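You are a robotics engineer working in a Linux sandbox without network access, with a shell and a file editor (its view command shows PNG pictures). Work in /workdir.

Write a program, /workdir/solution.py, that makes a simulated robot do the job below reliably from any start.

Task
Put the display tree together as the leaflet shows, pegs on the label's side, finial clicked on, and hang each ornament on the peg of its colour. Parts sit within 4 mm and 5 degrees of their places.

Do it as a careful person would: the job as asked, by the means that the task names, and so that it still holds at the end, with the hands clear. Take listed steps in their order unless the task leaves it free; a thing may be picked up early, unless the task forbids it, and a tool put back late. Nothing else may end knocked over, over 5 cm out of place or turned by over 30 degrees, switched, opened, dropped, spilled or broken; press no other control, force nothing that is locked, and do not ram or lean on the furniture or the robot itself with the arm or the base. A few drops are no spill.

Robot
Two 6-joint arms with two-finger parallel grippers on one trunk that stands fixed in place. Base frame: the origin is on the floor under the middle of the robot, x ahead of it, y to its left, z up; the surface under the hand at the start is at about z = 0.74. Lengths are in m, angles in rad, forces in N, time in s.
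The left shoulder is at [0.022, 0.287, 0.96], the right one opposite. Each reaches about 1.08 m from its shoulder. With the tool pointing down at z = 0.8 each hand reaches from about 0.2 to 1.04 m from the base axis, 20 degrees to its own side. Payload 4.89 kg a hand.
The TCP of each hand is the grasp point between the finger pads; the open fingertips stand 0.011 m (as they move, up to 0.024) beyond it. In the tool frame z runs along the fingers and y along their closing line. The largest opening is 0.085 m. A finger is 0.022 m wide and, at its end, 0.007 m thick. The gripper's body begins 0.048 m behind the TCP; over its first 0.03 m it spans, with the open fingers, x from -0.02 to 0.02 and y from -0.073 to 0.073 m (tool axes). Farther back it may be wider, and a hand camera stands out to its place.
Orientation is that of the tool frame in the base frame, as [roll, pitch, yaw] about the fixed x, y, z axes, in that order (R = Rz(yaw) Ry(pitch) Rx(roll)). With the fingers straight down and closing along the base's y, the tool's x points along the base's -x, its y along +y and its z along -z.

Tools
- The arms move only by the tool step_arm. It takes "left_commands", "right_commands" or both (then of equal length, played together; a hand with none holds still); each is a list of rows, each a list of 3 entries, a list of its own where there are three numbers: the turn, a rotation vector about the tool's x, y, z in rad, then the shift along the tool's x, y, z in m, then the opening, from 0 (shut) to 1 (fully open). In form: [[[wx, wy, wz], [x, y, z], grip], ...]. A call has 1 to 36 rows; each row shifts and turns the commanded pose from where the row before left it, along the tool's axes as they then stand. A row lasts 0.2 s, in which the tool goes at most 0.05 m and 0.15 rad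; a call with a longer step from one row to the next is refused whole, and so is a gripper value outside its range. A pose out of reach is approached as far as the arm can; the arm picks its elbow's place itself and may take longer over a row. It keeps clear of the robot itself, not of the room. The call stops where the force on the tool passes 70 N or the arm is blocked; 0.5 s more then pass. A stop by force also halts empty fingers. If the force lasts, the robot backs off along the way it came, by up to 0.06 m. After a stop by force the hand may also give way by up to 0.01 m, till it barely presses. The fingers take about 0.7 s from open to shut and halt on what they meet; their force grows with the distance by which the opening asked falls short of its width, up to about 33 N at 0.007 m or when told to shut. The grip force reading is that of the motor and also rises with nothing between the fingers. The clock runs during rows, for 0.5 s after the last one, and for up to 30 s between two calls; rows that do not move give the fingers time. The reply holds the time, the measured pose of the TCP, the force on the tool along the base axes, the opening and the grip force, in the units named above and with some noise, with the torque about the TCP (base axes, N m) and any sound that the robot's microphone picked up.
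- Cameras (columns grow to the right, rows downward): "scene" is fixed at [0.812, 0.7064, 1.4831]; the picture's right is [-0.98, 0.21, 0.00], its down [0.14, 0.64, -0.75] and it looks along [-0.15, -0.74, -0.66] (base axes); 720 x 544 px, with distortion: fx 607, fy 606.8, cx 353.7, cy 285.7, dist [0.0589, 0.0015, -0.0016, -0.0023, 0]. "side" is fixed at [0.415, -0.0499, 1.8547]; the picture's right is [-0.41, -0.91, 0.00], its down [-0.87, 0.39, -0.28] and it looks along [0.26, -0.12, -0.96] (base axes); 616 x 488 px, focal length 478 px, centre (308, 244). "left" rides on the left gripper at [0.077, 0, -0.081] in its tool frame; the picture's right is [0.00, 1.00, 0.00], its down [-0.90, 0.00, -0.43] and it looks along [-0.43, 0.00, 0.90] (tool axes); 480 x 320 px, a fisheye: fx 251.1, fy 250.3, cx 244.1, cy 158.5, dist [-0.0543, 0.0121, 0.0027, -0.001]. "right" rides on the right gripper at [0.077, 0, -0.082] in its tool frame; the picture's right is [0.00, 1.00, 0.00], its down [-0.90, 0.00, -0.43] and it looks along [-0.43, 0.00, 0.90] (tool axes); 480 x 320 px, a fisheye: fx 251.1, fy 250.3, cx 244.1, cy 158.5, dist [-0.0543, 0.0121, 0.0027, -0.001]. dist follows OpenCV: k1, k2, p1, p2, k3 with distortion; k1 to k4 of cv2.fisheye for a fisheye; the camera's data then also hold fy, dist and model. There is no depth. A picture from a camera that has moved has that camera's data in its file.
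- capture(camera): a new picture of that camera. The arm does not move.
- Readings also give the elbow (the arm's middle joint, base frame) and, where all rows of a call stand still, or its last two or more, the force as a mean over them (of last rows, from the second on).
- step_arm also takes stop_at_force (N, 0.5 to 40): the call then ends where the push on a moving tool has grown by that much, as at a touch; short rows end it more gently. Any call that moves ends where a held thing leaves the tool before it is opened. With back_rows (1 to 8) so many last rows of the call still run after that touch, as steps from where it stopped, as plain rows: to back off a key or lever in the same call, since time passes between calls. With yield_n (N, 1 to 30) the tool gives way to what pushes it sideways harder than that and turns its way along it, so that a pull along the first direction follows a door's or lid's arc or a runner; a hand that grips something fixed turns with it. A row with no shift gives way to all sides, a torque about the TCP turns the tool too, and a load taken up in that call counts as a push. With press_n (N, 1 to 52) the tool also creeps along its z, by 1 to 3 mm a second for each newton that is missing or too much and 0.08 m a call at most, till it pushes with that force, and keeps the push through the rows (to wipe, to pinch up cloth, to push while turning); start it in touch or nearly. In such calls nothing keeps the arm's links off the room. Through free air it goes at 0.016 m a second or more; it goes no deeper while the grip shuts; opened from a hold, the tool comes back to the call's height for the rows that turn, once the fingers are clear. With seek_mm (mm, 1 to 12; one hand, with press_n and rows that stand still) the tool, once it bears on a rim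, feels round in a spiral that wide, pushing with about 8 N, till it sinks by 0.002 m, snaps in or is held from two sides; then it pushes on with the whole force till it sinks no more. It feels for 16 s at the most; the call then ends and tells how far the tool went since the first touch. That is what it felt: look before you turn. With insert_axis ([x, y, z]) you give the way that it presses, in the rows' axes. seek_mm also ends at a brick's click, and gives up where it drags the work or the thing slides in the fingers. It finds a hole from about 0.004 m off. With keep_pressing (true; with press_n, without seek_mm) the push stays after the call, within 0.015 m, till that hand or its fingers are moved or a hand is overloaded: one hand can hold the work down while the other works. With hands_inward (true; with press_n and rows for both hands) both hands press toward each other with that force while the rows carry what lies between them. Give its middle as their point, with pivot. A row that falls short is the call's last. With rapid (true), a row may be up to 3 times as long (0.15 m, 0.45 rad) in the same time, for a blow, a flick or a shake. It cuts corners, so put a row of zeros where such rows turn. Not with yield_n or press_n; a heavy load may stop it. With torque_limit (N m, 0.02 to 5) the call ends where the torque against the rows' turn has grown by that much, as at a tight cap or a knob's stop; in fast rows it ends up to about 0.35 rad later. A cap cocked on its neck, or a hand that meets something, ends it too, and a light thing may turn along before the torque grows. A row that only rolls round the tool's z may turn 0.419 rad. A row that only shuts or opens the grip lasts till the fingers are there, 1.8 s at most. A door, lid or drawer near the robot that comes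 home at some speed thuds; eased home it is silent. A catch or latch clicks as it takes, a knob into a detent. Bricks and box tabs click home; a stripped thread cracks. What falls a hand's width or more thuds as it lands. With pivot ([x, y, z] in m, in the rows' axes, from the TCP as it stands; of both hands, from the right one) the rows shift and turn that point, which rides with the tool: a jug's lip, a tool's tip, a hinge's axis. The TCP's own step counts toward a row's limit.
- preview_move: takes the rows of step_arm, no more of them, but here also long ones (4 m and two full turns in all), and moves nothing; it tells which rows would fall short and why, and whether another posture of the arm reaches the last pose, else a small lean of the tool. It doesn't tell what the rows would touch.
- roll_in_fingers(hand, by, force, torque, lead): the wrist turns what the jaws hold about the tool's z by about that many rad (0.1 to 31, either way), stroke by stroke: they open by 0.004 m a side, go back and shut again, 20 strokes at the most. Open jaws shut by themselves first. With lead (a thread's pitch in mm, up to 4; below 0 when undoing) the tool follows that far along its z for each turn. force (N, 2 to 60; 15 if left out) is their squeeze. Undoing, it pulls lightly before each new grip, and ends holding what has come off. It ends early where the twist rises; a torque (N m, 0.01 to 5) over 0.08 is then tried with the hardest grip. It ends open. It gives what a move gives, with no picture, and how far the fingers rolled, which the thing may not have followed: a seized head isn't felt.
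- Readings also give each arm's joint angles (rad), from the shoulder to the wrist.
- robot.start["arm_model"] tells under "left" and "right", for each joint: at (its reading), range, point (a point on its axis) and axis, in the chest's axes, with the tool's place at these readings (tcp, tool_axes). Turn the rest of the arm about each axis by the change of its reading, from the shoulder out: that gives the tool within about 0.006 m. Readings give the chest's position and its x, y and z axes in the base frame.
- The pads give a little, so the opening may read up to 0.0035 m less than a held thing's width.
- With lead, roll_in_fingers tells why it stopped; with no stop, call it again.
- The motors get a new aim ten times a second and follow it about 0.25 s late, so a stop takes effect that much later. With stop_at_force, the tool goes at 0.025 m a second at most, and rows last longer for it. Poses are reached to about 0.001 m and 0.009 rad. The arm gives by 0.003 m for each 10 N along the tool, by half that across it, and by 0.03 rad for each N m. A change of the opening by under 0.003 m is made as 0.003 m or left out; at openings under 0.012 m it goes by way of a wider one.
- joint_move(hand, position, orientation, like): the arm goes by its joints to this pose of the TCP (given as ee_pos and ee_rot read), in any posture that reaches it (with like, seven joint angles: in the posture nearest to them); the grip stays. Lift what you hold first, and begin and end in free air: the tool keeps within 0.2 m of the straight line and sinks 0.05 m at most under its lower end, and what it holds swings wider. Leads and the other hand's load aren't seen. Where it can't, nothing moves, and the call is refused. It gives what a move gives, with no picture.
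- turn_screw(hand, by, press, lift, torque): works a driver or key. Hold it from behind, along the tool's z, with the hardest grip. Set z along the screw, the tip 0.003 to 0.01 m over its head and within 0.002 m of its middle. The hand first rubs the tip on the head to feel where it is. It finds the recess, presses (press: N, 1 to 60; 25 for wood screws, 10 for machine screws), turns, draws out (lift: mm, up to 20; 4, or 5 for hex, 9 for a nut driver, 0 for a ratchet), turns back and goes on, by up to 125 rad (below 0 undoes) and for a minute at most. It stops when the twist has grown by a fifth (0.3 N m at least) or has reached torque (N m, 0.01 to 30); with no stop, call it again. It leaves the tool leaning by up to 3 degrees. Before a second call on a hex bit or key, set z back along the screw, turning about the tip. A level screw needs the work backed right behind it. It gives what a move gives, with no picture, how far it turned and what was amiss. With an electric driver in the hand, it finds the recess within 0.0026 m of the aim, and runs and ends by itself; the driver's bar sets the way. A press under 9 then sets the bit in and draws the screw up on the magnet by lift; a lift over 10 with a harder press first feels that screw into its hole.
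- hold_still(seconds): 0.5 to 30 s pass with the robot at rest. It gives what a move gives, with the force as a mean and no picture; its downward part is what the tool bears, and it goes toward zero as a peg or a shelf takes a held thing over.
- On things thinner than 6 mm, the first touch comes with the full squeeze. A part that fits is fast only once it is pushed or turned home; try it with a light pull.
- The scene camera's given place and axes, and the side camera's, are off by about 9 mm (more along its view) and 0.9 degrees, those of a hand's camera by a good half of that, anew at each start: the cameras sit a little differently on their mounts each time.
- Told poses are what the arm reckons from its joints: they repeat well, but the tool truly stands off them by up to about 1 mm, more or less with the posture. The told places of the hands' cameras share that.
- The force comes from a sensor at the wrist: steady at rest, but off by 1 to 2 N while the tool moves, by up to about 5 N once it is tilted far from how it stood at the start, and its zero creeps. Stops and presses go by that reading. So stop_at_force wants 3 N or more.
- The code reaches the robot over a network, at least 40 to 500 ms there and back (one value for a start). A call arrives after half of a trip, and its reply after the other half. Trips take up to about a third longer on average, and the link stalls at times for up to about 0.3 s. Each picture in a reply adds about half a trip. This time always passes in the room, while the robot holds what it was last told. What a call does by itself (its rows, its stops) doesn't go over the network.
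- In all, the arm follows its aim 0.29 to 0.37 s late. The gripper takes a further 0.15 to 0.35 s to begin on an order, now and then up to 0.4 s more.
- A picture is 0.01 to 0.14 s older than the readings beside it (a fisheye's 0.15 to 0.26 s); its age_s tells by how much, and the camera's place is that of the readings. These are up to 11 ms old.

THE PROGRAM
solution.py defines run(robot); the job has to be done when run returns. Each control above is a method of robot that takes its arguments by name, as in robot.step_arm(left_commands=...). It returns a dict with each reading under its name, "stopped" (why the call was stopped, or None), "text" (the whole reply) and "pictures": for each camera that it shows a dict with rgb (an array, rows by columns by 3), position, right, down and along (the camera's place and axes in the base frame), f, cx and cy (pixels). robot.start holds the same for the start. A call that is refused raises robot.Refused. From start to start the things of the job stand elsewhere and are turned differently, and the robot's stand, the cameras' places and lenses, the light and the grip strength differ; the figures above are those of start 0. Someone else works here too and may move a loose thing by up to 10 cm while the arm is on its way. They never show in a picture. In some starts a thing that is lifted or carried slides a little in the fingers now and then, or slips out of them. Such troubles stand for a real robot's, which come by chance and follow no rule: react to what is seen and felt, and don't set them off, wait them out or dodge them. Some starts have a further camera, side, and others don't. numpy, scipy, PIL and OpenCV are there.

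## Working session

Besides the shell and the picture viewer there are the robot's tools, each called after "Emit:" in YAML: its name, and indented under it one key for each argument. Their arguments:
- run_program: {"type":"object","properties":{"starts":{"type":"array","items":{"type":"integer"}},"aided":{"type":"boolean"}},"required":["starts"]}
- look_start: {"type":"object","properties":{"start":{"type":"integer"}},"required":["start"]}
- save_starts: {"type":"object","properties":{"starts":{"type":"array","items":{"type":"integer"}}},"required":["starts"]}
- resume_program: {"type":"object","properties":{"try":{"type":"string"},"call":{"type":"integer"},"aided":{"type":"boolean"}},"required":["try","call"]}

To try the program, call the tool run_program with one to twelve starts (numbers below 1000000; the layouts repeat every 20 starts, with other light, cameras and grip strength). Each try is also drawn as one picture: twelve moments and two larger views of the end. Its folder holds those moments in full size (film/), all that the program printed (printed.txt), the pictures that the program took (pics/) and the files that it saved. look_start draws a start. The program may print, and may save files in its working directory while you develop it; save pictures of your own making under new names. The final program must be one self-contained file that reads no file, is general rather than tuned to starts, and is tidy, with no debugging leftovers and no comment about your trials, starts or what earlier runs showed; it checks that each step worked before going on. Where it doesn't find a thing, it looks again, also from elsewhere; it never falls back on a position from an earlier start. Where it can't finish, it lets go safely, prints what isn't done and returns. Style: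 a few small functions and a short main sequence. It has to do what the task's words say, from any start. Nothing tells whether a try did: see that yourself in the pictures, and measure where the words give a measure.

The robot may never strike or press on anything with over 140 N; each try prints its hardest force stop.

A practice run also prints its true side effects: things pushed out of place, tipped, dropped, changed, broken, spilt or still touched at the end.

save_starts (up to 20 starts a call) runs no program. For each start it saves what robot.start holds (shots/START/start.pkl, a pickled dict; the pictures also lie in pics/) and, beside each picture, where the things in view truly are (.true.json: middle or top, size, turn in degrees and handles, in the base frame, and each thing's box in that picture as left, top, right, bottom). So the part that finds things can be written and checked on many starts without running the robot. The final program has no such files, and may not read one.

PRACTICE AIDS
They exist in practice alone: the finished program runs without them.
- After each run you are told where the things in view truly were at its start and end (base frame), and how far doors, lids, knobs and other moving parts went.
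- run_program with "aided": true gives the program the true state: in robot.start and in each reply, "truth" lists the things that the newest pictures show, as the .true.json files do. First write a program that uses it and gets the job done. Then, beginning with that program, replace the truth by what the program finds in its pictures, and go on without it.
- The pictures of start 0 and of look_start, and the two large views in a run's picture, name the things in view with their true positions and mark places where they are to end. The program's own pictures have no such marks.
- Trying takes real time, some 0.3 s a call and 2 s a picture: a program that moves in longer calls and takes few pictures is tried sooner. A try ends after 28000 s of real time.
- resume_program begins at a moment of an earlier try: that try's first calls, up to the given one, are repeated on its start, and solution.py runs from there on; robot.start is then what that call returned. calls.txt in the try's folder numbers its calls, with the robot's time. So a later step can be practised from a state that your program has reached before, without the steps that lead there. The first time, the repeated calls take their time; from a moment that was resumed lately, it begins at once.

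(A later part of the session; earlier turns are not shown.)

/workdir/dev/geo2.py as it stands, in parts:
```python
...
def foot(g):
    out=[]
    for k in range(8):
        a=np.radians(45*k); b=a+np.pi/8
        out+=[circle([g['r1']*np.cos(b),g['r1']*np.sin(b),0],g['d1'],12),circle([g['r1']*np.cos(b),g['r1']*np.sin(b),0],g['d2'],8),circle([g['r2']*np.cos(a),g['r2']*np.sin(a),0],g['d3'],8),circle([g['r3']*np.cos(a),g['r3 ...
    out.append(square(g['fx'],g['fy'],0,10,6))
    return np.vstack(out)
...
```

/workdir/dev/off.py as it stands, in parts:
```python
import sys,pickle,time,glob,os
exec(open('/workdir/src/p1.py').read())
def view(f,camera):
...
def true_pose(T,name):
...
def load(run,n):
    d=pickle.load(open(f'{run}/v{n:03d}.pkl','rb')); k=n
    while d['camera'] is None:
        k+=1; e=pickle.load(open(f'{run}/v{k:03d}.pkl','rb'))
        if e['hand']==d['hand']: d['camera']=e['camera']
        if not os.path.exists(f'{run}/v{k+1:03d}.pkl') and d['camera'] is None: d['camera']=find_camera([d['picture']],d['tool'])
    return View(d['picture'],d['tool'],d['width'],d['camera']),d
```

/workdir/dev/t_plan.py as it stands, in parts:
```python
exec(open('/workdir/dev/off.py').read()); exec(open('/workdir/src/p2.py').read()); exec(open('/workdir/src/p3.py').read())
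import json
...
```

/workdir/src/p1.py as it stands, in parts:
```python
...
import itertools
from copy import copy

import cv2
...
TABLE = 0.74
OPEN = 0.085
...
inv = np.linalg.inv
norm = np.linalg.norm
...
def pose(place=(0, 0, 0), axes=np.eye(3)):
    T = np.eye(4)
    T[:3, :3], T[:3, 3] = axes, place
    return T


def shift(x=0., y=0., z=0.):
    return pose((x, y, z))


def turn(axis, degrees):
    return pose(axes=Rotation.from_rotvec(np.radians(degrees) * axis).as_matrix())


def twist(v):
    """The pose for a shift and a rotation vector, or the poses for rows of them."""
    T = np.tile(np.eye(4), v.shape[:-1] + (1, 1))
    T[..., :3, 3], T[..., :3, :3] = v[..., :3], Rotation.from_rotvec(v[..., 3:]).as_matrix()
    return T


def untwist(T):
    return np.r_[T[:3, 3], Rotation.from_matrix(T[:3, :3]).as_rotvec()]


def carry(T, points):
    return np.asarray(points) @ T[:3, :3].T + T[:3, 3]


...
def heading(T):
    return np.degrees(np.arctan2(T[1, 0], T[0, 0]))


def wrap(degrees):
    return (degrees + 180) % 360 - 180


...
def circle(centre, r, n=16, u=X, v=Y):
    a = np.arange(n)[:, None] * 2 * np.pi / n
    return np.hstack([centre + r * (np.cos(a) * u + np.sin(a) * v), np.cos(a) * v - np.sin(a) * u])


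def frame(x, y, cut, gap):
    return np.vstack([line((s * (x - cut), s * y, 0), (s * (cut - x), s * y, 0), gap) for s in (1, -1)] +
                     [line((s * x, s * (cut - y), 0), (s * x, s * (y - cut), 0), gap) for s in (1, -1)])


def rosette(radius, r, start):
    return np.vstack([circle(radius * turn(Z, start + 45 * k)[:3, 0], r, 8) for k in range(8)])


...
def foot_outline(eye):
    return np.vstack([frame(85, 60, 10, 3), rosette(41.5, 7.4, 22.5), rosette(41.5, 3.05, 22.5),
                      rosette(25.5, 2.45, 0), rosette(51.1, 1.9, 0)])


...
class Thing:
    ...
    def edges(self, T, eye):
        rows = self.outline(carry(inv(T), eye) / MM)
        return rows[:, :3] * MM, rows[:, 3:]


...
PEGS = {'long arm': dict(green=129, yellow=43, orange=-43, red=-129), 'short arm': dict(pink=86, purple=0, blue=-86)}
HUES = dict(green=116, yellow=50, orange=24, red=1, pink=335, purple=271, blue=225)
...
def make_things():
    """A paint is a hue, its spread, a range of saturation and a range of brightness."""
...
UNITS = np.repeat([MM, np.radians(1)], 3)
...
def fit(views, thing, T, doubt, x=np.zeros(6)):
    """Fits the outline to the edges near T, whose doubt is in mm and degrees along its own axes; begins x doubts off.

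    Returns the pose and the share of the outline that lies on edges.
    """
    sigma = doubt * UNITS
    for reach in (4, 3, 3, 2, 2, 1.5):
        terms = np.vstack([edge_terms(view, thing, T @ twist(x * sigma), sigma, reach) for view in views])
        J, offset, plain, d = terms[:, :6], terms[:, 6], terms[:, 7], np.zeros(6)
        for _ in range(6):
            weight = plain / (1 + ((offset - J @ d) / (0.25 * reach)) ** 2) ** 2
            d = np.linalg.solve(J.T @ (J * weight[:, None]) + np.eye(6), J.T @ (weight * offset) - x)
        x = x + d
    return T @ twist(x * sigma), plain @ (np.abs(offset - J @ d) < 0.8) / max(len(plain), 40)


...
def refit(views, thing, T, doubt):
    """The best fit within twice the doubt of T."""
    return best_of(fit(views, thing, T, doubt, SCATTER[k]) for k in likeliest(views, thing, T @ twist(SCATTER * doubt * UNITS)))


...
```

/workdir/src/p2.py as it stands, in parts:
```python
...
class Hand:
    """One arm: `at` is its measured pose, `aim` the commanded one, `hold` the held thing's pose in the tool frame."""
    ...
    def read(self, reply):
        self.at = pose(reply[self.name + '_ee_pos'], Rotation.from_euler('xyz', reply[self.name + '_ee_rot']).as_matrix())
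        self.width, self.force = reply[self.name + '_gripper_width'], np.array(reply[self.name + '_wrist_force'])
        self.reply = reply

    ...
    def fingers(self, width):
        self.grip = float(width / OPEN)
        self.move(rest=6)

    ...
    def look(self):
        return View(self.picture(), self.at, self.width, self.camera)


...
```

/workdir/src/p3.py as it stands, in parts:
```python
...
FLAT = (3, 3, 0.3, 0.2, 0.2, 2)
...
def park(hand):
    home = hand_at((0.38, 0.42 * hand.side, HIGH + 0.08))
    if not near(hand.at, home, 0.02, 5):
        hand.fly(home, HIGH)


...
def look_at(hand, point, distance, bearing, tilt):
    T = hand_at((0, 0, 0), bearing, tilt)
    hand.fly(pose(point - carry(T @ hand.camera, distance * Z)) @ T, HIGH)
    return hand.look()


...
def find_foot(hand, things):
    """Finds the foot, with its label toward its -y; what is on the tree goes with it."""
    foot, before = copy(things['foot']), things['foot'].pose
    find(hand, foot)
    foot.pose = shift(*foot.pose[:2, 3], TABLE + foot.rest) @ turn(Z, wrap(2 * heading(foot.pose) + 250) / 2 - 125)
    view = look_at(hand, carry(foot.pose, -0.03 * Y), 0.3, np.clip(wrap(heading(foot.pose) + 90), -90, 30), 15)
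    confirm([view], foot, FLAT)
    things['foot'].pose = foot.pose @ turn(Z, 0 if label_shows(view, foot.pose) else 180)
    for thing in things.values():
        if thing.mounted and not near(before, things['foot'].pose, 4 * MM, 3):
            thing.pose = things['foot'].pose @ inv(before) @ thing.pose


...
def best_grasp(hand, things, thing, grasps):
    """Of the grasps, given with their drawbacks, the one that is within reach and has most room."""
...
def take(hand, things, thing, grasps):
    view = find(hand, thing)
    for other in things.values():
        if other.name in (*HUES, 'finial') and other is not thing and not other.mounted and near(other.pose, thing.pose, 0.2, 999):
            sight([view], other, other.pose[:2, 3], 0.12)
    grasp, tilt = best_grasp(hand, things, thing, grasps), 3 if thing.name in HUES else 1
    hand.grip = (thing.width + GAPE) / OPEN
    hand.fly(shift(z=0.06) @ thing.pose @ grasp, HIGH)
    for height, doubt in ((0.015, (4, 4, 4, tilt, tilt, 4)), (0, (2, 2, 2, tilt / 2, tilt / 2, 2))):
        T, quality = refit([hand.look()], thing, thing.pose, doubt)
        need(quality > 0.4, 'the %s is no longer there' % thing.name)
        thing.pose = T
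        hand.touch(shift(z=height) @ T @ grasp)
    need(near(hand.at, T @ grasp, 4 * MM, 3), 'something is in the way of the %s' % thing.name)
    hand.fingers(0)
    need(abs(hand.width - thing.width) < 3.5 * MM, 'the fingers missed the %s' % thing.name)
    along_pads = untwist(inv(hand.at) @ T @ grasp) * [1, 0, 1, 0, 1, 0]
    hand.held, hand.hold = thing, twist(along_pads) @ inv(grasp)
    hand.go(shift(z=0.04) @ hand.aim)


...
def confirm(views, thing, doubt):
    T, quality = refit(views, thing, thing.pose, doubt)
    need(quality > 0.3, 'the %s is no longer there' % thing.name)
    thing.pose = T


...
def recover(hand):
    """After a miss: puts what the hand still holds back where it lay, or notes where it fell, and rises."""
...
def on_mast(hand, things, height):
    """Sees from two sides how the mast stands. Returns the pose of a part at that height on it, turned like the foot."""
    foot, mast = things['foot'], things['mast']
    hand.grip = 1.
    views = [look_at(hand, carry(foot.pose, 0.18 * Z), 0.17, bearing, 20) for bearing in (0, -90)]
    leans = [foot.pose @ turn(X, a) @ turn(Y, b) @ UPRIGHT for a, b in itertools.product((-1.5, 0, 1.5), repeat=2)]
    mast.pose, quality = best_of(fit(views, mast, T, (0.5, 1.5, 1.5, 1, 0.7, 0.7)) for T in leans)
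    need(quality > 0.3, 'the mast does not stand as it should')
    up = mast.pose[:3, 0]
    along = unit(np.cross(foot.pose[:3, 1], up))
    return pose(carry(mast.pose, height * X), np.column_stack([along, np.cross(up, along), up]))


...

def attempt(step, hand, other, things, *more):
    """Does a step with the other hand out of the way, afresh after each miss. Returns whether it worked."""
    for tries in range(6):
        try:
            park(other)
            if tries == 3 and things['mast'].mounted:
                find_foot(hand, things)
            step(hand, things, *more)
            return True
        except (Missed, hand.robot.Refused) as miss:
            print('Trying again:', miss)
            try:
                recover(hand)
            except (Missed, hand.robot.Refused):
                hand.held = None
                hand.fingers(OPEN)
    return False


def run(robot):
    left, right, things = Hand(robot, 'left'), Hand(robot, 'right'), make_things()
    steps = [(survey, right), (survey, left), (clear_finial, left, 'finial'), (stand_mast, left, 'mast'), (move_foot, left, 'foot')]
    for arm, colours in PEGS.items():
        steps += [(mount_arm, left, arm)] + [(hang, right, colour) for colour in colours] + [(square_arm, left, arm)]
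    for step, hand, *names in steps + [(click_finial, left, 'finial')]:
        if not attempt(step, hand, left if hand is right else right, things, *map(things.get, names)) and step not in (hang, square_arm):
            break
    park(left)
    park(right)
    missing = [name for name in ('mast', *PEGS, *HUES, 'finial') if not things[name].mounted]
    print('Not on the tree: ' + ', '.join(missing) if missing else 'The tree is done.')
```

View /workdir/view/a.png

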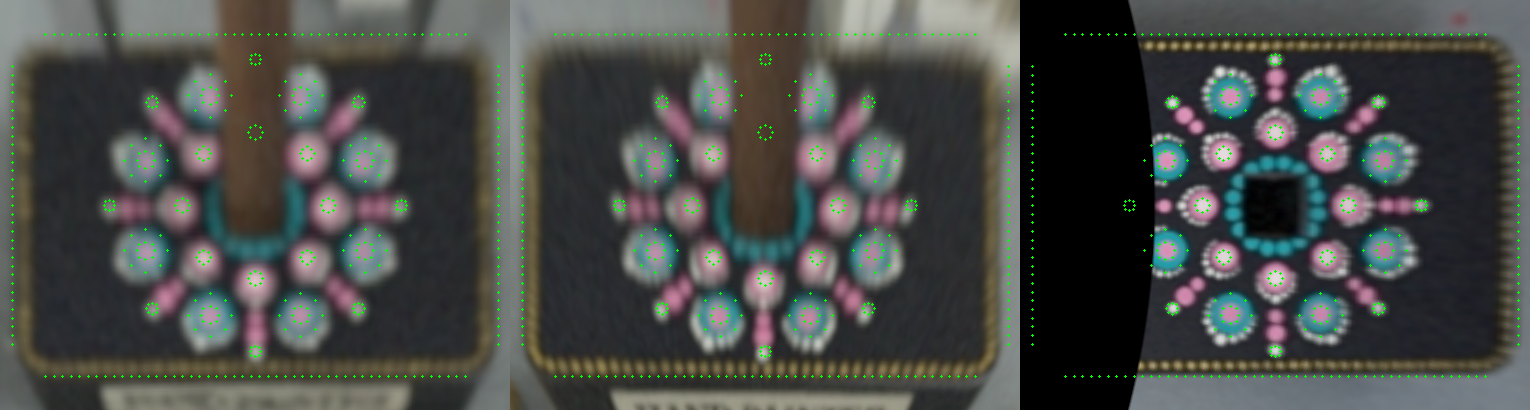

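```bash
cd /workdir; cat > dev/t_foot2.py <<'E'
exec(open('/workdir/dev/off.py').read()); exec(open('/workdir/src/p2.py').read())
from multiprocessing import Pool
th=make_things(); np.set_printoptions(precision=2,suppress=True,linewidth=200); FLAT=(3,3,.3,.2,.2,2)
fine=[rosette(41.5, 3.05, 22.5),rosette(25.5, 2.45, 0), rosette(51.1, 1.9, 0)]
big=lambda a,b,n=12:[np.vstack([circle(R*turn(Z,s+45*k)[:3,0],r,n) for k in range(8)]) for R,r,s in ((41.5,a,22.5),(25.5,b,0))]
M={'old':foot_outline(0),'in+fine':np.vstack([frame(79.3,54.3,6,3),rosette(41.5,7.4,22.5)]+fine),
 'in+big':np.vstack([frame(79.3,54.3,6,3)]+big(7.4,6)),'in+big+fine':np.vstack([frame(79.3,54.3,6,3)]+big(7.4,6)+fine),
 'in+big8':np.vstack([frame(79,54,6,3)]+big(8,6.5)),'in+big+3':np.vstack([frame(79.3,54.3,6,3)]+big(7.6,6.3,8)+fine[:1])}
def job(run):
    F=pickle.load(open(run+'/fits.pkl','rb')); out=[]; rng=np.random.default_rng(1); c=0
    for n,name,T,P,q,doubt in F:
        if name=='foot' and tuple(doubt)==FLAT and c<7:
            v,d=load(run,n); c+=1
            if 'tree foot' not in d['truth']: continue
            G=true_pose(d['truth'],'foot'); S=G@twist(rng.uniform(-1,1,6)*[4,4,0,0,0,2]*UNITS); row=[]
            for k,m in M.items():
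                th['foot'].outline=lambda eye:m
                A,qa=refit([v],th['foot'],S,FLAT); e=untwist(inv(G)@A)/UNITS; row.append([norm(e[:2]),abs(e[5]),qa])
            out.append(row)
    return out
with Pool(2) as p: R=np.array(sum(p.map(job,sorted(glob.glob('runs/02[01]_*'))),[]))
for i,k in enumerate(M): print(k,len(R),'mean',R[:,i].mean(0),'p90',np.percentile(R[:,i,:2],90,0),'max',R[:,i,:2].max(0),'qmin %.2f'%R[:,i,2].min())
E
time python3 dev/t_foot2.py
```

```text
old 49 mean [1.48 0.41 0.58] p90 [3.72 0.83] max [5.75 1.29] qmin 0.40
in+fine 49 mean [1.1  0.31 0.7 ] p90 [2.41 0.52] max [3.86 0.8 ] qmin 0.49
in+big 49 mean [1.26 0.34 0.64] p90 [2.46 0.6 ] max [4.24 1.39] qmin 0.50
in+big+fine 49 mean [1.09 0.3  0.66] p90 [2.47 0.53] max [3.85 0.76] qmin 0.48
in+big8 49 mean [1.44 0.3  0.62] p90 [2.76 0.57] max [4.28 0.89] qmin 0.51
in+big+3 49 mean [1.18 0.31 0.67] p90 [2.47 0.53] max [3.86 0.71] qmin 0.53
real	0m39.689s
user	1m9.360s
sys	0m7.256s
```

```bash
cd /workdir; python3 - <<'E'
def sub(a,b):
    global p
    assert p.count(a)==1,(p.count(a),a)
    p=p.replace(a,b)
p=open('src/p1.py').read()
sub("np.vstack([frame(85, 60, 10, 3), rosette","np.vstack([frame(79.3, 54.3, 6, 3), rosette")
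sub("/ max(len(plain), 40)\n","/ max(len(plain), 40) - 0.015 * x @ x\n")
sub("Returns the pose and the share of the outline that lies on edges.","Returns the pose and its quality: the share of the outline that lies on edges, less a little for a long way from T.")
open('src/p1.py','w').write(p)
p=open('src/p3.py').read()
sub('''    grasp, tilt = best_grasp(hand, things, thing, grasps), 3 if thing.name in HUES else 1
''','''    grasp = best_grasp(hand, things, thing, grasps)
    doubt = np.array((4, 4, 1.5, 1, 1, 3) if thing.name in ('mast', *PEGS) else (4, 4, 4, 3, 3, 5))
''')
sub('''    for height, doubt in ((0.015, (4, 4, 4, tilt, tilt, 4)), (0, (2, 2, 2, tilt / 2, tilt / 2, 2))):
        T, quality = refit([hand.look()], thing, thing.pose, doubt)
''','''    for height, share in ((0.015, 1), (0, 0.5)):
        T, quality = refit([hand.look()], thing, thing.pose, share * doubt)
''')
sub('''    leans = [foot.pose''','''    confirm(views, foot, FLAT)
    leans = [foot.pose''')
old=p[p.index('def attempt'):]
sub(old,'''def attempt(step, hand, other, things, *more):
    """Does a step with the other hand out of the way, afresh after each miss. Returns whether it worked."""
    for tries in range(6):
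        try:
            park(other)
            if tries == 3 and things['mast'].mounted:
                find_foot(hand, things)
            step(hand, things, *more)
            return True
        except (Missed, hand.robot.Refused) as miss:
            print('Trying again:', miss)
            try:
                recover(hand)
            except (Missed, hand.robot.Refused):
                hand.held = None
                hand.fingers(OPEN)
    return False


def run(robot):
    left, right, things = Hand(robot, 'left'), Hand(robot, 'right'), make_things()
    steps = [(survey, right), (survey, left), (clear_finial, left, 'finial'), (stand_mast, left, 'mast'), (move_foot, left, 'foot')]
    for arm, colours in PEGS.items():
        steps += [(mount_arm, left, arm)] + [(hang, right, colour) for colour in colours] + [(square_arm, left, arm)]
    for step, hand, *names in steps + [(click_finial, left, 'finial')]:
        if not attempt(step, hand, left if hand is right else right, things, *map(things.get, names)) and step not in (hang, square_arm):
            break
    with suppress(Missed):
        park(left)
        park(right)
    missing = [name for name in ('mast', *PEGS, *HUES, 'finial') if not things[name].mounted]
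    print('Not on the tree: ' + ', '.join(missing) if missing else 'The tree is done.')
''')
sub('''    foot.pose = shift(*foot.pose[:2, 3], TABLE + foot.rest) @ turn(Z, wrap(2 * heading(foot.pose) + 250) / 2 - 125)
    view = look_at(hand, carry(foot.pose, -0.03 * Y), 0.3, np.clip(wrap(heading(foot.pose) + 90), -90, 30), 15)
''','''    bearing = wrap(2 * (heading(foot.pose) + 90 + 35 * hand.side)) / 2 - 35 * hand.side
    foot.pose = shift(*foot.pose[:2, 3], TABLE + foot.rest) @ turn(Z, bearing - 90)
    view = look_at(hand, carry(foot.pose, -0.03 * Y), 0.3, np.clip(bearing * hand.side, -90, 30) * hand.side, 15)
''')
open('src/p3.py','w').write(p)
p=open('src/p1.py').read(); sub('from copy import copy\n','from contextlib import suppress\nfrom copy import copy\n'); open('src/p1.py','w').write(p)
E
python3 dev/t_spot.py foot green pink red | tail -32 | cut -c1-220; sed -n 40,60p dev/t_plan.py
```

```text
foot best/start [0.31 0.31 0.32 0.34 0.34 0.34 0.36 0.36 0.37 0.37] q 0.52 err 4 ang 1 bad [(24, 'sl3', 0.09, 0.23), (25, 'sl3', 0.09, 0.24), (20, 'sl3', 0.14, 0.29)] t 0.16
green best/start [0.45 0.51 0.52 0.55 0.56 0.58 0.58 0.59 0.6  0.6 ] q 0.79 err 5 ang 2 bad [(25, 'sr1', 0.29, 0.67)] t 0.12
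pink best/start [0.47 0.5  0.53 0.57 0.58 0.58 0.59 0.59 0.6  0.61] q 0.62 err 4 ang 7 bad [(26, 'sr1', 0.28, 0.86), (24, 'sr1', 0.35, 0.68)] t 0.11
red best/start [0.49 0.52 0.53 0.54 0.55 0.55 0.56 0.58 0.58 0.6 ] q 0.63 err 3 ang 3 bad [(22, 'sr0', 0.05, 0.69), (29, 'sr0', 0.06, 0.9), (28, 'sr0', 0.13, 0.66)] t 0.11
            if not L.reaches(T): out.append(a+' UNREACH')
        for c,x in PEGS[a].items():
            o=th[c]
            try: G=best_grasp(R,th,o,ornament_grasps())
            except Missed: out.append(c+' NONE'); continue
            hold=inv(G); pitch=np.clip(22+np.degrees(np.arcsin(hold[2,0])),5,22); r=min(room(obstacles(th,o),shift(z=z)@o.pose@G,.058).min() for z in (0,.05,.12))
            H=[on_peg(arm.pose@peg(x),d,pitch)@G for d in (.015,.06)]; rh=min(room(obstacles(th,o),T,.064).min() for T in H)
            lean=np.degrees(np.arcsin(-hold[2,0])); a_=wrap(heading(G)); 
            if r<.001 or rh<.008 or abs(a_)>25 or abs(lean-6)>7 or not all(map(R.reaches,H)): out.append('%s(r%.0f h%.0f a%.0f l%.0f%s)'%(c,r*1e3,rh*1e3,a_,lean,'' if all(map(R.reaches,H)) else ' UNREACH'))
            o.pose=H[0]@hold
    return s,out,cv2.resize(im,None,fx=.5,fy=.5,interpolation=cv2.INTER_AREA)
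if __name__=='__main__':
    R=Pool(2).map(job,range(20))
    for s,o,_ in R: print(s,'; '.join(o))
    mont([r[2] for r in R],5)
```

```bash
cd /workdir; wc -l src/*.py; cat src/p1.py
```

```text
  395 src/p1.py
  137 src/p2.py
  491 src/p3.py
 1023 total
"""Builds the display tree and hangs its ornaments.

Poses are 4 x 4 matrices in metres, turns are in degrees, outlines of parts in millimetres.
"""
import itertools
from contextlib import suppress
from copy import copy

import cv2
import numpy as np
from scipy import fft
from scipy.ndimage import distance_transform_edt, gaussian_filter
from scipy.sparse import coo_matrix
from scipy.sparse.csgraph import dijkstra
from scipy.spatial.transform import Rotation

MM = 1e-3
TABLE = 0.74
OPEN = 0.085
X, Y, Z = np.eye(3)
inv = np.linalg.inv
norm = np.linalg.norm


# ---------------------------------------------------------------- poses

def pose(place=(0, 0, 0), axes=np.eye(3)):
    T = np.eye(4)
    T[:3, :3], T[:3, 3] = axes, place
    return T


def shift(x=0., y=0., z=0.):
    return pose((x, y, z))


def turn(axis, degrees):
    return pose(axes=Rotation.from_rotvec(np.radians(degrees) * axis).as_matrix())


def twist(v):
    """The pose for a shift and a rotation vector, or the poses for rows of them."""
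    T = np.tile(np.eye(4), v.shape[:-1] + (1, 1))
    T[..., :3, 3], T[..., :3, :3] = v[..., :3], Rotation.from_rotvec(v[..., 3:]).as_matrix()
    return T


def untwist(T):
    return np.r_[T[:3, 3], Rotation.from_matrix(T[:3, :3]).as_rotvec()]


def carry(T, points):
    return np.asarray(points) @ T[:3, :3].T + T[:3, 3]


def unit(v):
    return v / (norm(v, axis=-1, keepdims=True) + 1e-12)


def heading(T):
    return np.degrees(np.arctan2(T[1, 0], T[0, 0]))


def wrap(degrees):
    return (degrees + 180) % 360 - 180


def corners(low, high):
    return np.array(list(itertools.product(*zip(low, high))), float)


# ---------------------------------------------------------------- outlines: rows of point and direction

def line(a, b, gap=3.):
    a, b = np.array(a, float), np.array(b, float)
    n = max(2, round(norm(b - a) / gap))
    return np.hstack([a + (b - a) * (np.arange(n)[:, None] + 0.5) / n, np.tile(unit(b - a), (n, 1))])


def circle(centre, r, n=16, u=X, v=Y):
    a = np.arange(n)[:, None] * 2 * np.pi / n
    return np.hstack([centre + r * (np.cos(a) * u + np.sin(a) * v), np.cos(a) * v - np.sin(a) * u])


def frame(x, y, cut, gap):
    return np.vstack([line((s * (x - cut), s * y, 0), (s * (cut - x), s * y, 0), gap) for s in (1, -1)] +
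                     [line((s * x, s * (cut - y), 0), (s * x, s * (y - cut), 0), gap) for s in (1, -1)])


def rosette(radius, r, start):
    return np.vstack([circle(radius * turn(Z, start + 45 * k)[:3, 0], r, 8) for k in range(8)])


def tube(spine, r, eye):
    side = r * unit(np.cross(spine[:, 3:], spine[:, :3] - eye))
    return np.vstack([np.hstack([spine[:, :3] + s * side, spine[:, 3:]]) for s in (1, -1)])


def block(low, high, eye):
    """The edges of a box that stand against what is behind it."""
    edges = []
    for a, b in itertools.combinations(corners(low, high), 2):
        facing = np.where(a == high, eye > a, eye < a)
        if (a == b).sum() == 2 and facing[a == b].sum() == 1:
            edges.append(line(a + unit(b - a), b - unit(b - a), np.sqrt(norm(b - a)) / 3))
    return np.vstack(edges)


def foot_outline(eye):
    return np.vstack([frame(79.3, 54.3, 6, 3), rosette(41.5, 7.4, 22.5), rosette(41.5, 3.05, 22.5),
                      rosette(25.5, 2.45, 0), rosette(51.1, 1.9, 0)])


def mast_outline(eye):
    """From its lower shoulder, with the thin end toward x."""
    steps = [block((a, -h, -h), (b, h, h), eye) for a, b, h in ((-105, 0, 10), (0, 92, 7.8), (92, 108, 5.6))]
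    return np.vstack(steps + [tube(line((109, 0, 0), (117, 0, 0), 2), 3.75, eye)])


def butt_outline(eye):
    """The upper edges of the lying mast's thick end."""
    return np.vstack([line((-105, -9, 10), (-105, 9, 10), 1)] + [line((-104, y, 10), (-80, y, 10), 2) for y in (-10, 10)])


def peg(x):
    """A peg's root in its arm's frame; it points along its own -y."""
    return shift(x * MM, -0.014, -0.008) @ turn(X, -5.2)


def arm_outline(half, hole, pegs):
    """From the top of the hole, with the pegs toward -y."""
    dots = [circle(x * X, 6.25) for p in pegs for x in ([p] if p else [-16, 16])]
    dots += [circle((p + d) * X, 3.05, 8) for p in pegs if p for d in (-11.6, 11.6)]
    top = np.vstack(dots + [frame(hole, hole, 1, 1.5), frame(half, 14, 3, 5)])
    front = np.vstack([circle((p, -14, -8), 6.25, v=Z) for p in pegs] + [line((3 - half, -14, -16), (half - 3, -14, -16), 5)])
    spines = np.vstack([line(*carry(peg(p), [-0.005 * Y, -0.025 * Y]) / MM) for p in pegs])
    return lambda eye: np.vstack([top] * int(eye[2] > 10) + [front] * int(eye[1] < -50) + [tube(spines, 2.25, eye)])


def ornament_outline(eye):
    """From the middle of the face, with the ring toward x; from near by the dots and the back edge show too."""
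    back = circle(-9 * Z, 24, 64)
    detail = [rosette(17.5, 3.1, 22.5), rosette(10.8, 2.2, 0), back[back[:, :2] @ eye[:2] / 24 - 24 > 0.25 * norm(eye)]]
    return np.vstack([circle(0 * X, 24, 64), tube(circle(RING / MM, 7.85, 20), 2.1, eye)] + detail * int(norm(eye) < 220))


def finial_outline(eye):
    """From the middle of the ball."""
    u = unit(np.cross(eye, Y + 0.3 * X))
    ball, base = circle(0 * X, 14.3, 48, u, np.cross(unit(eye), u)), circle(-17.2 * Z, 13.2, 32)
    shows = norm(np.cross(base[:, :3], unit(eye)), axis=1) > 16
    return np.vstack([ball[ball[:, 2] > -5], base[shows & (base[:, :2] @ eye[:2] > 0)]])


def tray_outline(x, y):
    return lambda eye: np.vstack([frame(x, y, 8, 4), frame(x - 6, y - 6, 4, 4)])


def fingers_outline(eye):
    """The pads of the open fingers, in the tool frame."""
    ends = (((-10.5, 42.6, -23), (-10.5, 42.6, 8)), ((-8, 42.6, 11.2), (8, 42.6, 11.2)), ((-8, 42.6, -26.1), (6, 42.6, -26.1)),
            ((11, 44.2, -23), (11, 44.2, 7)), ((11, 49.5, -23), (11, 49.5, 2)),
            ((11, 44.5, 8.4), (11, 48.5, 8.4)), ((11, 45, -25.8), (11, 49, -25.8)))
    pad = np.vstack([line(a, b, 1) for a, b in ends])
    return np.vstack([pad, pad * [1, -1, 1, 1, -1, 1]])


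def leaflet_outline(eye):
    """From the middle of the lower edge; the sheet leans toward y."""
    sides = [line((x, 0, 0), (x, 30, 60)) for x in (-210, 210)]
    return np.vstack(sides + [line((-210, 0, 0), (210, 0, 0), 5)])


def slab(low, high, gap=6.):
    """Points that fill a box."""
    lines = [np.linspace(a, b, int(np.ceil((b - a) / gap)) + 1) for a, b in zip(low, high)]
    return np.array(list(itertools.product(*lines)))


class Thing:
    """A thing's looks and shape, its pose as last seen, and whether it is on the tree.

    Its origin lies `rest` mm over the table. Its paint shows at a share `cover` of the points `on`, and not at those `off`.
    `body` is its points for keeping clear of it, `turns` the headings to try for it, `width` its width in the fingers.
    """

    def __init__(self, name, outline, rest=0, paint=None, on=None, off=None, body=(), turns=(0,), width=0, cover=0.6):
        self.name, self.outline, self.rest, self.paint, self.cover = name, outline, rest * MM, paint, cover
        self.patches = [(rows[:, :3] * MM, sign / len(rows)) for sign, rows in ((1, on), (-1, off)) if rows is not None]
        self.body = np.vstack([np.zeros((0, 3))] + [rows[:, :3] for rows in body]) * MM
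        self.turns, self.width, self.pose, self.mounted = turns, width * MM, None, False

    def edges(self, T, eye):
        rows = self.outline(carry(inv(T), eye) / MM)
        return rows[:, :3] * MM, rows[:, 3:]


RING = np.array([33, 0, -4.5]) * MM
PEGS = {'long arm': dict(green=129, yellow=43, orange=-43, red=-129), 'short arm': dict(pink=86, purple=0, blue=-86)}
HUES = dict(green=116, yellow=50, orange=24, red=1, pink=335, purple=271, blue=225)
SATURATIONS = dict(green=0.48, yellow=0.68, orange=0.68, red=0.62, pink=0.37, purple=0.4, blue=0.57)


def make_things():
    """A paint is a hue, its spread, a range of saturation and a range of brightness."""
    bright, middle, all_round, across = (0.3, 9), np.zeros(3), range(0, 360, 3), range(-110, -69, 2)
    wood, brown, black = (40, 14, (0.22, 0.6), bright), (22, 16, (0.22, 0.8), (-1, 0.8)), (0, 999, (-1, 9), (-1, 0.5))
    gold, white = (46, 10, (0.48, 9), bright), (0, 999, (-1, 0.24), (0.6, 9))
    paints = {name: (hue, 13 if hue < 60 or hue > 340 else 24, (0.45 if hue < 60 else 0.22, 9), bright) for name, hue in HUES.items()}
    mast_ends = np.vstack([line(-102 * X, -85 * X), line(90 * X, 107 * X)])
    round_mast = np.vstack([circle(centre, 3) for centre in (-115 * X, 127 * X, (112, 12, 0), (112, -12, 0))])
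    things = [
        Thing('foot', foot_outline, 30, black, frame(72, 52, 0, 3), None, [slab((-85, -60, 0), (85, 60, 0))], range(0, 180, 5)),
        Thing('mast', mast_outline, 15, brown, mast_ends, round_mast, [slab((-105, -10, -10), (118, 10, 10), 10)], all_round, 20, 1),
        Thing('finial', finial_outline, 19, gold, circle(middle, 9), circle(middle, 21),
              [circle(middle, 14), circle(10 * Z, 10), circle(14 * Z, 3), circle(-17 * Z, 13)], [0], 28),
        Thing('leaflet', leaflet_outline, 0, white, line((-210, 10, 20), (210, 10, 20)), line((-210, -15, 0), (210, -15, 0)),
              [carry(turn(X, -27), slab((-210, 0, 0), (210, 0, 300), 12))], across)]
    for name, half, hole, colour, dot in (('long arm', 150, 8, 'orange', -43), ('short arm', 107, 5.8, 'blue', -86)):
        body = [slab((-half, -14, 0), (half, 14, 0))] + [slab((x, -46, -4), (x, -14, -4)) for x in PEGS[name].values()]
        outline = arm_outline(half, hole, PEGS[name].values())
        things.append(Thing(name, outline, 21, paints[colour], circle(dot * X, 3), None, body, all_round, 28))
    for name, half in (('stick tray', 120), ('ornament tray', 110)):
        rim = [frame(165, half, 0, 4), frame(159, half - 6, 0, 4)]
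        things.append(Thing(name, tray_outline(165, half), 9, wood, frame(162, half - 3, 0, 4), frame(153, half - 12, 0, 4), rim, across))
    for name, paint in paints.items():
        body = [circle(middle, r, 2 * r) for r in (24, 16, 6)] + [circle(RING / MM, 10)]
        things.append(Thing(name, ornament_outline, 12, paint, circle(middle, 21.5, 48), None, body, range(0, 360, 10), 48))
    return {thing.name: thing for thing in things}


# ---------------------------------------------------------------- seeing

UNITS = np.repeat([MM, np.radians(1)], 3)
SCATTER = np.vstack([np.zeros(6), np.random.default_rng(0).triangular(-2.2, 0, 2.2, (8000, 6))])


def sample(image, uv):
    uv = uv.astype(np.float32)
    return cv2.remap(image, uv[..., 0], uv[..., 1], cv2.INTER_LINEAR)


def fingertip(width):
    """How far the fingertips stand beyond the TCP."""
    return np.interp(width, [0.019, 0.028, 0.047, 0.064, 0.085], [0.0245, 0.0239, 0.0216, 0.0182, 0.0111])


class View:
    """A picture of a hand's fisheye camera; `clear` marks the pixels that the fingers leave free."""

    def __init__(self, picture, tool, width, camera):
        self.pose, self.lens = tool @ camera, picture
        self.rgb = cv2.GaussianBlur(picture['rgb'].astype(np.float32) / 255, (0, 0), 0.6)
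        self.lab = cv2.cvtColor(self.rgb, cv2.COLOR_RGB2Lab)
        self.clear = np.zeros(self.rgb.shape[:2], np.uint8)
        cv2.circle(self.clear, (round(picture['cx']), round(picture['cy'])), 240, 1, -1)
        self.clear[:4], self.clear[-4:], self.clear[:, :4], self.clear[:, -4:] = 0, 0, 0, 0
        tip, gap = fingertip(width), width / 2 - 0.0005
        pad = corners((-0.012, gap, tip - 0.04), (0.012, gap + 0.009, tip + 0.001))
        link = corners((-0.014, gap + 0.004, tip - 0.055), (0.014, gap + 0.024, tip - 0.02))
        knuckle = np.vstack([link - 0.012 * Z, corners((-0.02, 0.01, -0.075), (0.02, 0.068, -0.055))])
        for part, side in itertools.product((pad, link, knuckle), (1, -1)):
            hull = cv2.convexHull(np.round(self.pixels(carry(tool, part * [1, side, 1]))).astype(np.int32))
            cv2.fillConvexPoly(self.clear, hull, 0)

    def project(self, q):
        lens, r = self.lens, np.hypot(q[..., 0], q[..., 1]) + 1e-12
        a = np.minimum(np.arctan2(r, q[..., 2]), 1.4)
        s = a * np.polyval(list(lens['dist'])[::-1] + [1], a * a) / r
        return np.stack([lens['cx'] + lens['f'] * s * q[..., 0], lens['cy'] + lens['fy'] * s * q[..., 1]], -1)

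    def pixels(self, points):
        return self.project(carry(inv(self.pose), points))

    def shows(self, uv):
        return sample(self.clear, uv[None])[0] > 0


def nearest_edges(view, uv, normal, reach):
    """How far along each normal the likeliest edge lies, and how plain it is."""
    s = np.arange(-reach - 1, reach + 1.1, 0.5)
    path, along = uv[:, None] + s[:, None] * normal[:, None], normal[:, None, ::-1] * [1, -1]
    profile = sum(sample(view.lab, path + k * along) for k in (-1, 0, 1)) / 3
    slope, s = norm(profile[:, 2:] - profile[:, :-2], axis=-1), s[1:-1]
    peak = (slope[:, 1:-1] >= slope[:, :-2]) & (slope[:, 1:-1] > slope[:, 2:])
    k = 1 + np.argmax(peak * np.sqrt(slope[:, 1:-1]) * np.exp(-0.5 * (s[1:-1] / reach) ** 2), 1)
    a, b, c = (slope[np.arange(len(k)), k + d] for d in (-1, 0, 1))
    offset = s[k] + np.clip(0.25 * (a - c) / np.minimum(a - 2 * b + c, -1e-6), -0.5, 0.5)
    return offset, peak.any(1) * np.clip(b / 4, 0, 1) ** 2


def edge_terms(view, thing, T, sigma, reach):
    points, directions = thing.edges(T, view.pose[:3, 3])
    uv = view.pixels(carry(T, points))
    normal = unit(view.pixels(carry(T, points + 1e-4 * directions)) - uv)[:, ::-1] * [1, -1]
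    slopes = [((view.pixels(carry(T @ twist(d), points)) - uv) * normal).sum(1) * 1e3 for d in np.diag(sigma) * 1e-3]
    return np.column_stack(slopes + [*nearest_edges(view, uv, normal, reach)])[view.shows(uv)]


def fit(views, thing, T, doubt, x=np.zeros(6)):
    """Fits the outline to the edges near T, whose doubt is in mm and degrees along its own axes; begins x doubts off.

    Returns the pose and its quality: the share of the outline that lies on edges, less a little for a long way from T.
    """
    sigma = doubt * UNITS
    for reach in (4, 3, 3, 2, 2, 1.5):
        terms = np.vstack([edge_terms(view, thing, T @ twist(x * sigma), sigma, reach) for view in views])
        J, offset, plain, d = terms[:, :6], terms[:, 6], terms[:, 7], np.zeros(6)
        for _ in range(6):
            weight = plain / (1 + ((offset - J @ d) / (0.25 * reach)) ** 2) ** 2
            d = np.linalg.solve(J.T @ (J * weight[:, None]) + np.eye(6), J.T @ (weight * offset) - x)
        x = x + d
    return T @ twist(x * sigma), plain @ (np.abs(offset - J @ d) < 0.8) / max(len(plain), 40) - 0.015 * x @ x


def likeness(view, paint):
    hue, spread, saturation, brightness = paint
    h, s, v = np.moveaxis(cv2.cvtColor(view.rgb, cv2.COLOR_RGB2HSV), -1, 0)
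    v = v / np.percentile(v[view.clear > 0], 75)
    within = [np.clip(np.minimum(c - low, high - c) / 0.1 + 0.5, 0, 1) for c, (low, high) in ((s, saturation), (v, brightness))]
    return (np.exp(-0.5 * (wrap(h - hue) / spread) ** 4) * within[0] * within[1] * view.clear).astype(np.float32)


def edge_field(lab, faint):
    """For each pixel, the plainness of its edge and twice the angle of its normal, as a complex number."""
    g = np.gradient(lab, axis=0) + 1j * np.gradient(lab, axis=1)
    return ((g * g).sum(-1) / ((np.abs(g) ** 2).sum(-1) + faint)).astype(np.complex64)


def spot(view, thing, T, span, turns, cell=2 * MM):
    """Searches T's plane within span for the thing's outline and paint. Returns the best pose and its score."""
    eye = carry(inv(T), view.pose[:3, 3])
    n = fft.next_fast_len(int(2 * (span + norm(thing.edges(T, view.pose[:3, 3])[0], axis=1).max()) / cell) + 16)
    grid = np.dstack([*(np.mgrid[:n, :n] - n // 2) * cell, np.zeros((n, n))])
    uv = view.pixels(carry(T, grid))
    edges = edge_field(sample(view.lab, uv), 6) * cv2.erode(sample(view.clear, uv), np.ones((3, 3)))
    edges = fft.fft2(gaussian_filter(edges, 0.7) - gaussian_filter(edges, 4))
    painted = fft.fft2(sample(likeness(view, thing.paint), uv))

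    def flat(points):
        return (eye + (points - eye) * eye[2] / (eye[2] - points[:, 2:]))[:, :2] @ [1, 1j] / cell

    def match(image, where, weights):
        kernel, at = np.zeros((n, n), np.complex64), np.round(where)
        np.add.at(kernel, (at.real.astype(int) % n, at.imag.astype(int) % n), weights)
        return fft.ifft2(image * fft.fft2(kernel).conj()).real

    best, allowed = (T, 0), (np.abs(grid) <= span).all(-1)
    for spin in (turn(Z, degrees) for degrees in turns):
        points, directions = (carry(spin, rows) for rows in thing.edges(T @ spin, view.pose[:3, 3]))
        along = np.exp(2j * np.angle(flat(points + 1e-4 * directions) - flat(points)))
        paint = sum(match(painted, flat(carry(spin, patch)), weight) for patch, weight in thing.patches)
        score = match(edges, flat(points), -along / len(points)) * np.clip(paint / thing.cover, 0, 1) * allowed
        k = np.unravel_index(score.argmax(), score.shape)
        if score[k] > best[1]:
            best = T @ shift(*grid[k]) @ spin, score[k]
    return best


def likeliest(views, thing, poses):
    """The indices of the first pose and of those of the many others that lie best on edges."""
    score = 0
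    for view in views:
        points, directions = (rows[::2] for rows in thing.edges(poses[0], view.pose[:3, 3]))
        along = (view.pixels(carry(poses[0], points + 1e-4 * directions)) - view.pixels(carry(poses[0], points))) @ [1j, 1]
        edges = gaussian_filter(edge_field(view.lab, 2) * view.clear, 1.5)
        uv = view.pixels(points @ poses[:, :3, :3].transpose(0, 2, 1) + poses[:, None, :3, 3])
        score += ((sample(edges.real, uv) + 1j * sample(edges.imag, uv)) @ -np.exp(-2j * np.angle(along))).real
    return [0, *np.argsort(-score)[:8]]


def best_of(fits):
    return max(fits, key=lambda found: found[1])


def search(views, thing, poses, doubt):
    """The best fit near any of the poses."""
    return best_of(fit(views, thing, poses[k], doubt) for k in likeliest(views, thing, poses))


def refit(views, thing, T, doubt):
    """The best fit within twice the doubt of T."""
    return best_of(fit(views, thing, T, doubt, SCATTER[k]) for k in likeliest(views, thing, T @ twist(SCATTER * doubt * UNITS)))


def find_camera(pictures, tool):
    """The camera's pose in the tool frame, from where it sees the open fingers; `tool` goes with the last picture."""
    axes = Rotation.from_matrix(np.column_stack([pictures[-1][axis] for axis in ('right', 'down', 'along')]))
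    told = inv(tool) @ pose(pictures[-1]['position'], axes.as_matrix())
    views = [View(picture, np.eye(4), OPEN, told) for picture in pictures]
    for view in views:
        view.clear[:] = 1
    offsets = sorted(itertools.product(np.arange(-18, 19, 1.5) * MM, repeat=3), key=norm)
    fingers = search(views, Thing('fingers', fingers_outline), np.array([*map(pose, offsets)]), (2, 2, 2, 0.3, 0.3, 0.3))[0]
    return inv(fingers) @ told
```

```bash
cd /workdir; cat src/p2.py
```

```text
# ---------------------------------------------------------------- moving

class Missed(Exception):
    """A step has not worked."""


def need(condition, complaint):
    if not condition:
        raise Missed(complaint)


def hand_at(point, bearing=0., tilt=0., spin=0.):
    """The tool pose that leans by `tilt` from straight down toward `bearing`; with no spin its camera trails."""
    return shift(*point) @ turn(Z, bearing) @ turn(Y, 180 - tilt) @ turn(Z, spin)


def apart(A, B):
    """The distance and the angle between two poses."""
    v = untwist(inv(A) @ B)
    return norm(v[:3]), np.degrees(norm(v[3:]))


def near(A, B, distance, degrees):
    return np.all(np.less(apart(A, B), (distance, degrees)))


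def at_height(T, z):
    return shift(z=z - T[2, 3]) @ T


class Hand:
    """One arm: `at` is its measured pose, `aim` the commanded one, `hold` the held thing's pose in the tool frame."""

    def __init__(self, robot, name):
        self.robot, self.name, self.side = robot, name, 1 if name == 'left' else -1
        self.read(robot.start)
        self.aim, self.grip, self.fence = self.at, 1., -1.
        self.camera = self.held = self.hold = None

    def read(self, reply):
        self.at = pose(reply[self.name + '_ee_pos'], Rotation.from_euler('xyz', reply[self.name + '_ee_rot']).as_matrix())
        self.width, self.force = reply[self.name + '_gripper_width'], np.array(reply[self.name + '_wrist_force'])
        self.reply = reply

    def wrist(self, T):
        """The last joint's angle for a tool pose, and how far the arm has to stretch for it."""
        centre = carry(T, -0.242 * Z) - [0.06, 0.42 * self.side, 0.96]
        swing = np.arctan2(centre[1], centre[0]) + self.side * np.arcsin(0.134 / np.hypot(*centre[:2]))
        normal = np.array([-np.sin(swing), np.cos(swing), 0])
        cross = unit(np.cross(T[:3, 2], normal))
        roll = np.degrees(np.arctan2(-cross @ T[:3, 1], -cross @ T[:3, 0]))
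        return roll, norm(centre - 0.1 * cross + self.side * 0.134 * normal)

    def reaches(self, T):
        roll, stretch = self.wrist(T)
        return abs(roll) < 170 and stretch < 0.805 and carry(T, -0.242 * Z)[1] > self.fence

    def rolled(self, place, z, like):
        """The tool pose at a place and along z that has the last joint at the angle `like`."""
        x = unit(np.cross(Y, z))
        T = pose(place, np.column_stack([x, np.cross(unit(z), x), unit(z)]))
        return T @ turn(Z, self.wrist(T)[0] - like)

    def move(self, *goals, step=0.04, rest=2, **options):
        """Goes straight through the goals, at most `step` a row. Returns whether nothing stopped it."""
        path = [self.aim]
        for goal in goals:
            start, (distance, angle) = path[-1], apart(path[-1], goal)
            n = int(1 + max(distance / step, angle / 8))
            spin, way = untwist(inv(start) @ goal) * [0, 0, 0, 1, 1, 1], goal[:3, 3] - start[:3, 3]
            path += [pose(way * s) @ start @ twist(spin * s) for s in np.arange(1, n + 1) / n]
        for first in range(1, max(len(path), 2), 36 - rest):
            leg = [self.aim] + path[first:first + 36 - rest]
            leg += leg[-1:] * rest
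            steps = [untwist(inv(a) @ b) for a, b in zip(leg, leg[1:])]
            rows = [[v[3:].tolist(), v[:3].tolist(), self.grip] for v in steps]
            self.read(self.robot.step_arm(**{self.name + '_commands': rows}, **options))
            self.aim = leg[-1] if near(leg[-1], self.at, 2.5 * MM, 1.2) and not self.reply['stopped'] else self.at
            if self.reply['stopped']:
                return False
        return True

    def go(self, *goals):
        """Goes through free air by way of the goals, keeping the last joint within its range."""
        path = [self.aim]
        for goal in goals:
            a, b = (np.r_[T[:3, 3], T[:3, 2], self.wrist(T)[0]] for T in (path[-1], goal))
            n = int(1 + max(norm((b - a)[:3]) / 0.035, (60 * norm((b - a)[3:6]) + abs(b - a)[6]) / 7))
            path += [self.rolled(v[:3], v[3:6], v[6]) for v in np.linspace(a, b, n + 1)[1:]]
        went = self.move(*path[1:])
        if went and not near(self.at, goal, 2.5 * MM, 1.2):
            went = self.move(goal)
        need(went and near(self.at, goal, 5 * MM, 3), 'the %s hand did not get through' % self.name)

    def fly(self, goal, height):
        """Rises, crosses over at the height or above, and comes down."""
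        over = [at_height(T, max(height, T[2, 3])) for T in (self.aim, goal)]
        self.go(*over, goal)

    def settle(self, goal):
        """Makes a short move as exactly as the arm can."""
        for _ in range(4):
            self.move(goal, step=0.01, rest=1)
            if apart(self.at, goal)[0] < 0.7 * MM:
                break
            self.aim = pose(self.at[:3, 3], self.aim[:3, :3])

    def touch(self, goal, force=5, step=4 * MM):
        """Goes to the goal unless it meets something. Returns whether it got there."""
        return self.move(goal, step=step, stop_at_force=force)

    def fingers(self, width):
        self.grip = float(width / OPEN)
        self.move(rest=6)

    def picture(self):
        return self.robot.capture(camera=self.name)['pictures'][self.name]

    def look(self):
        return View(self.picture(), self.at, self.width, self.camera)


def obstacles(things, *skip):
    return np.vstack([carry(thing.pose, thing.body) for thing in things.values() if thing.pose is not None and thing not in skip])


def room(points, T, width):
    """The distance of each point from the hand at T, with its fingers that far apart."""
    p, gap, tip = carry(inv(T), points) / MM, width / 2 / MM, fingertip(width) / MM
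    p[:, 1] = np.abs(p[:, 1])
    boxes = np.array([((-11, gap - 4, tip - 37), (11, gap + 8, tip)), ((-14, gap, tip - 67), (14, gap + 24, tip - 20)),
                      ((-20, 0, -78), (20, 68, -45)), ((-55, 0, -200), (38, 45, -75)), ((38, 0, -115), (102, 25, -70)),
                      ((-60, 0, -310), (60, 60, -170))])
    beyond = np.maximum(boxes[:, 0] - p[:, None], p[:, None] - boxes[:, 1])
    return (norm(np.maximum(beyond, 0), axis=-1) + np.minimum(beyond.max(-1), 0)).min(-1) * MM
```

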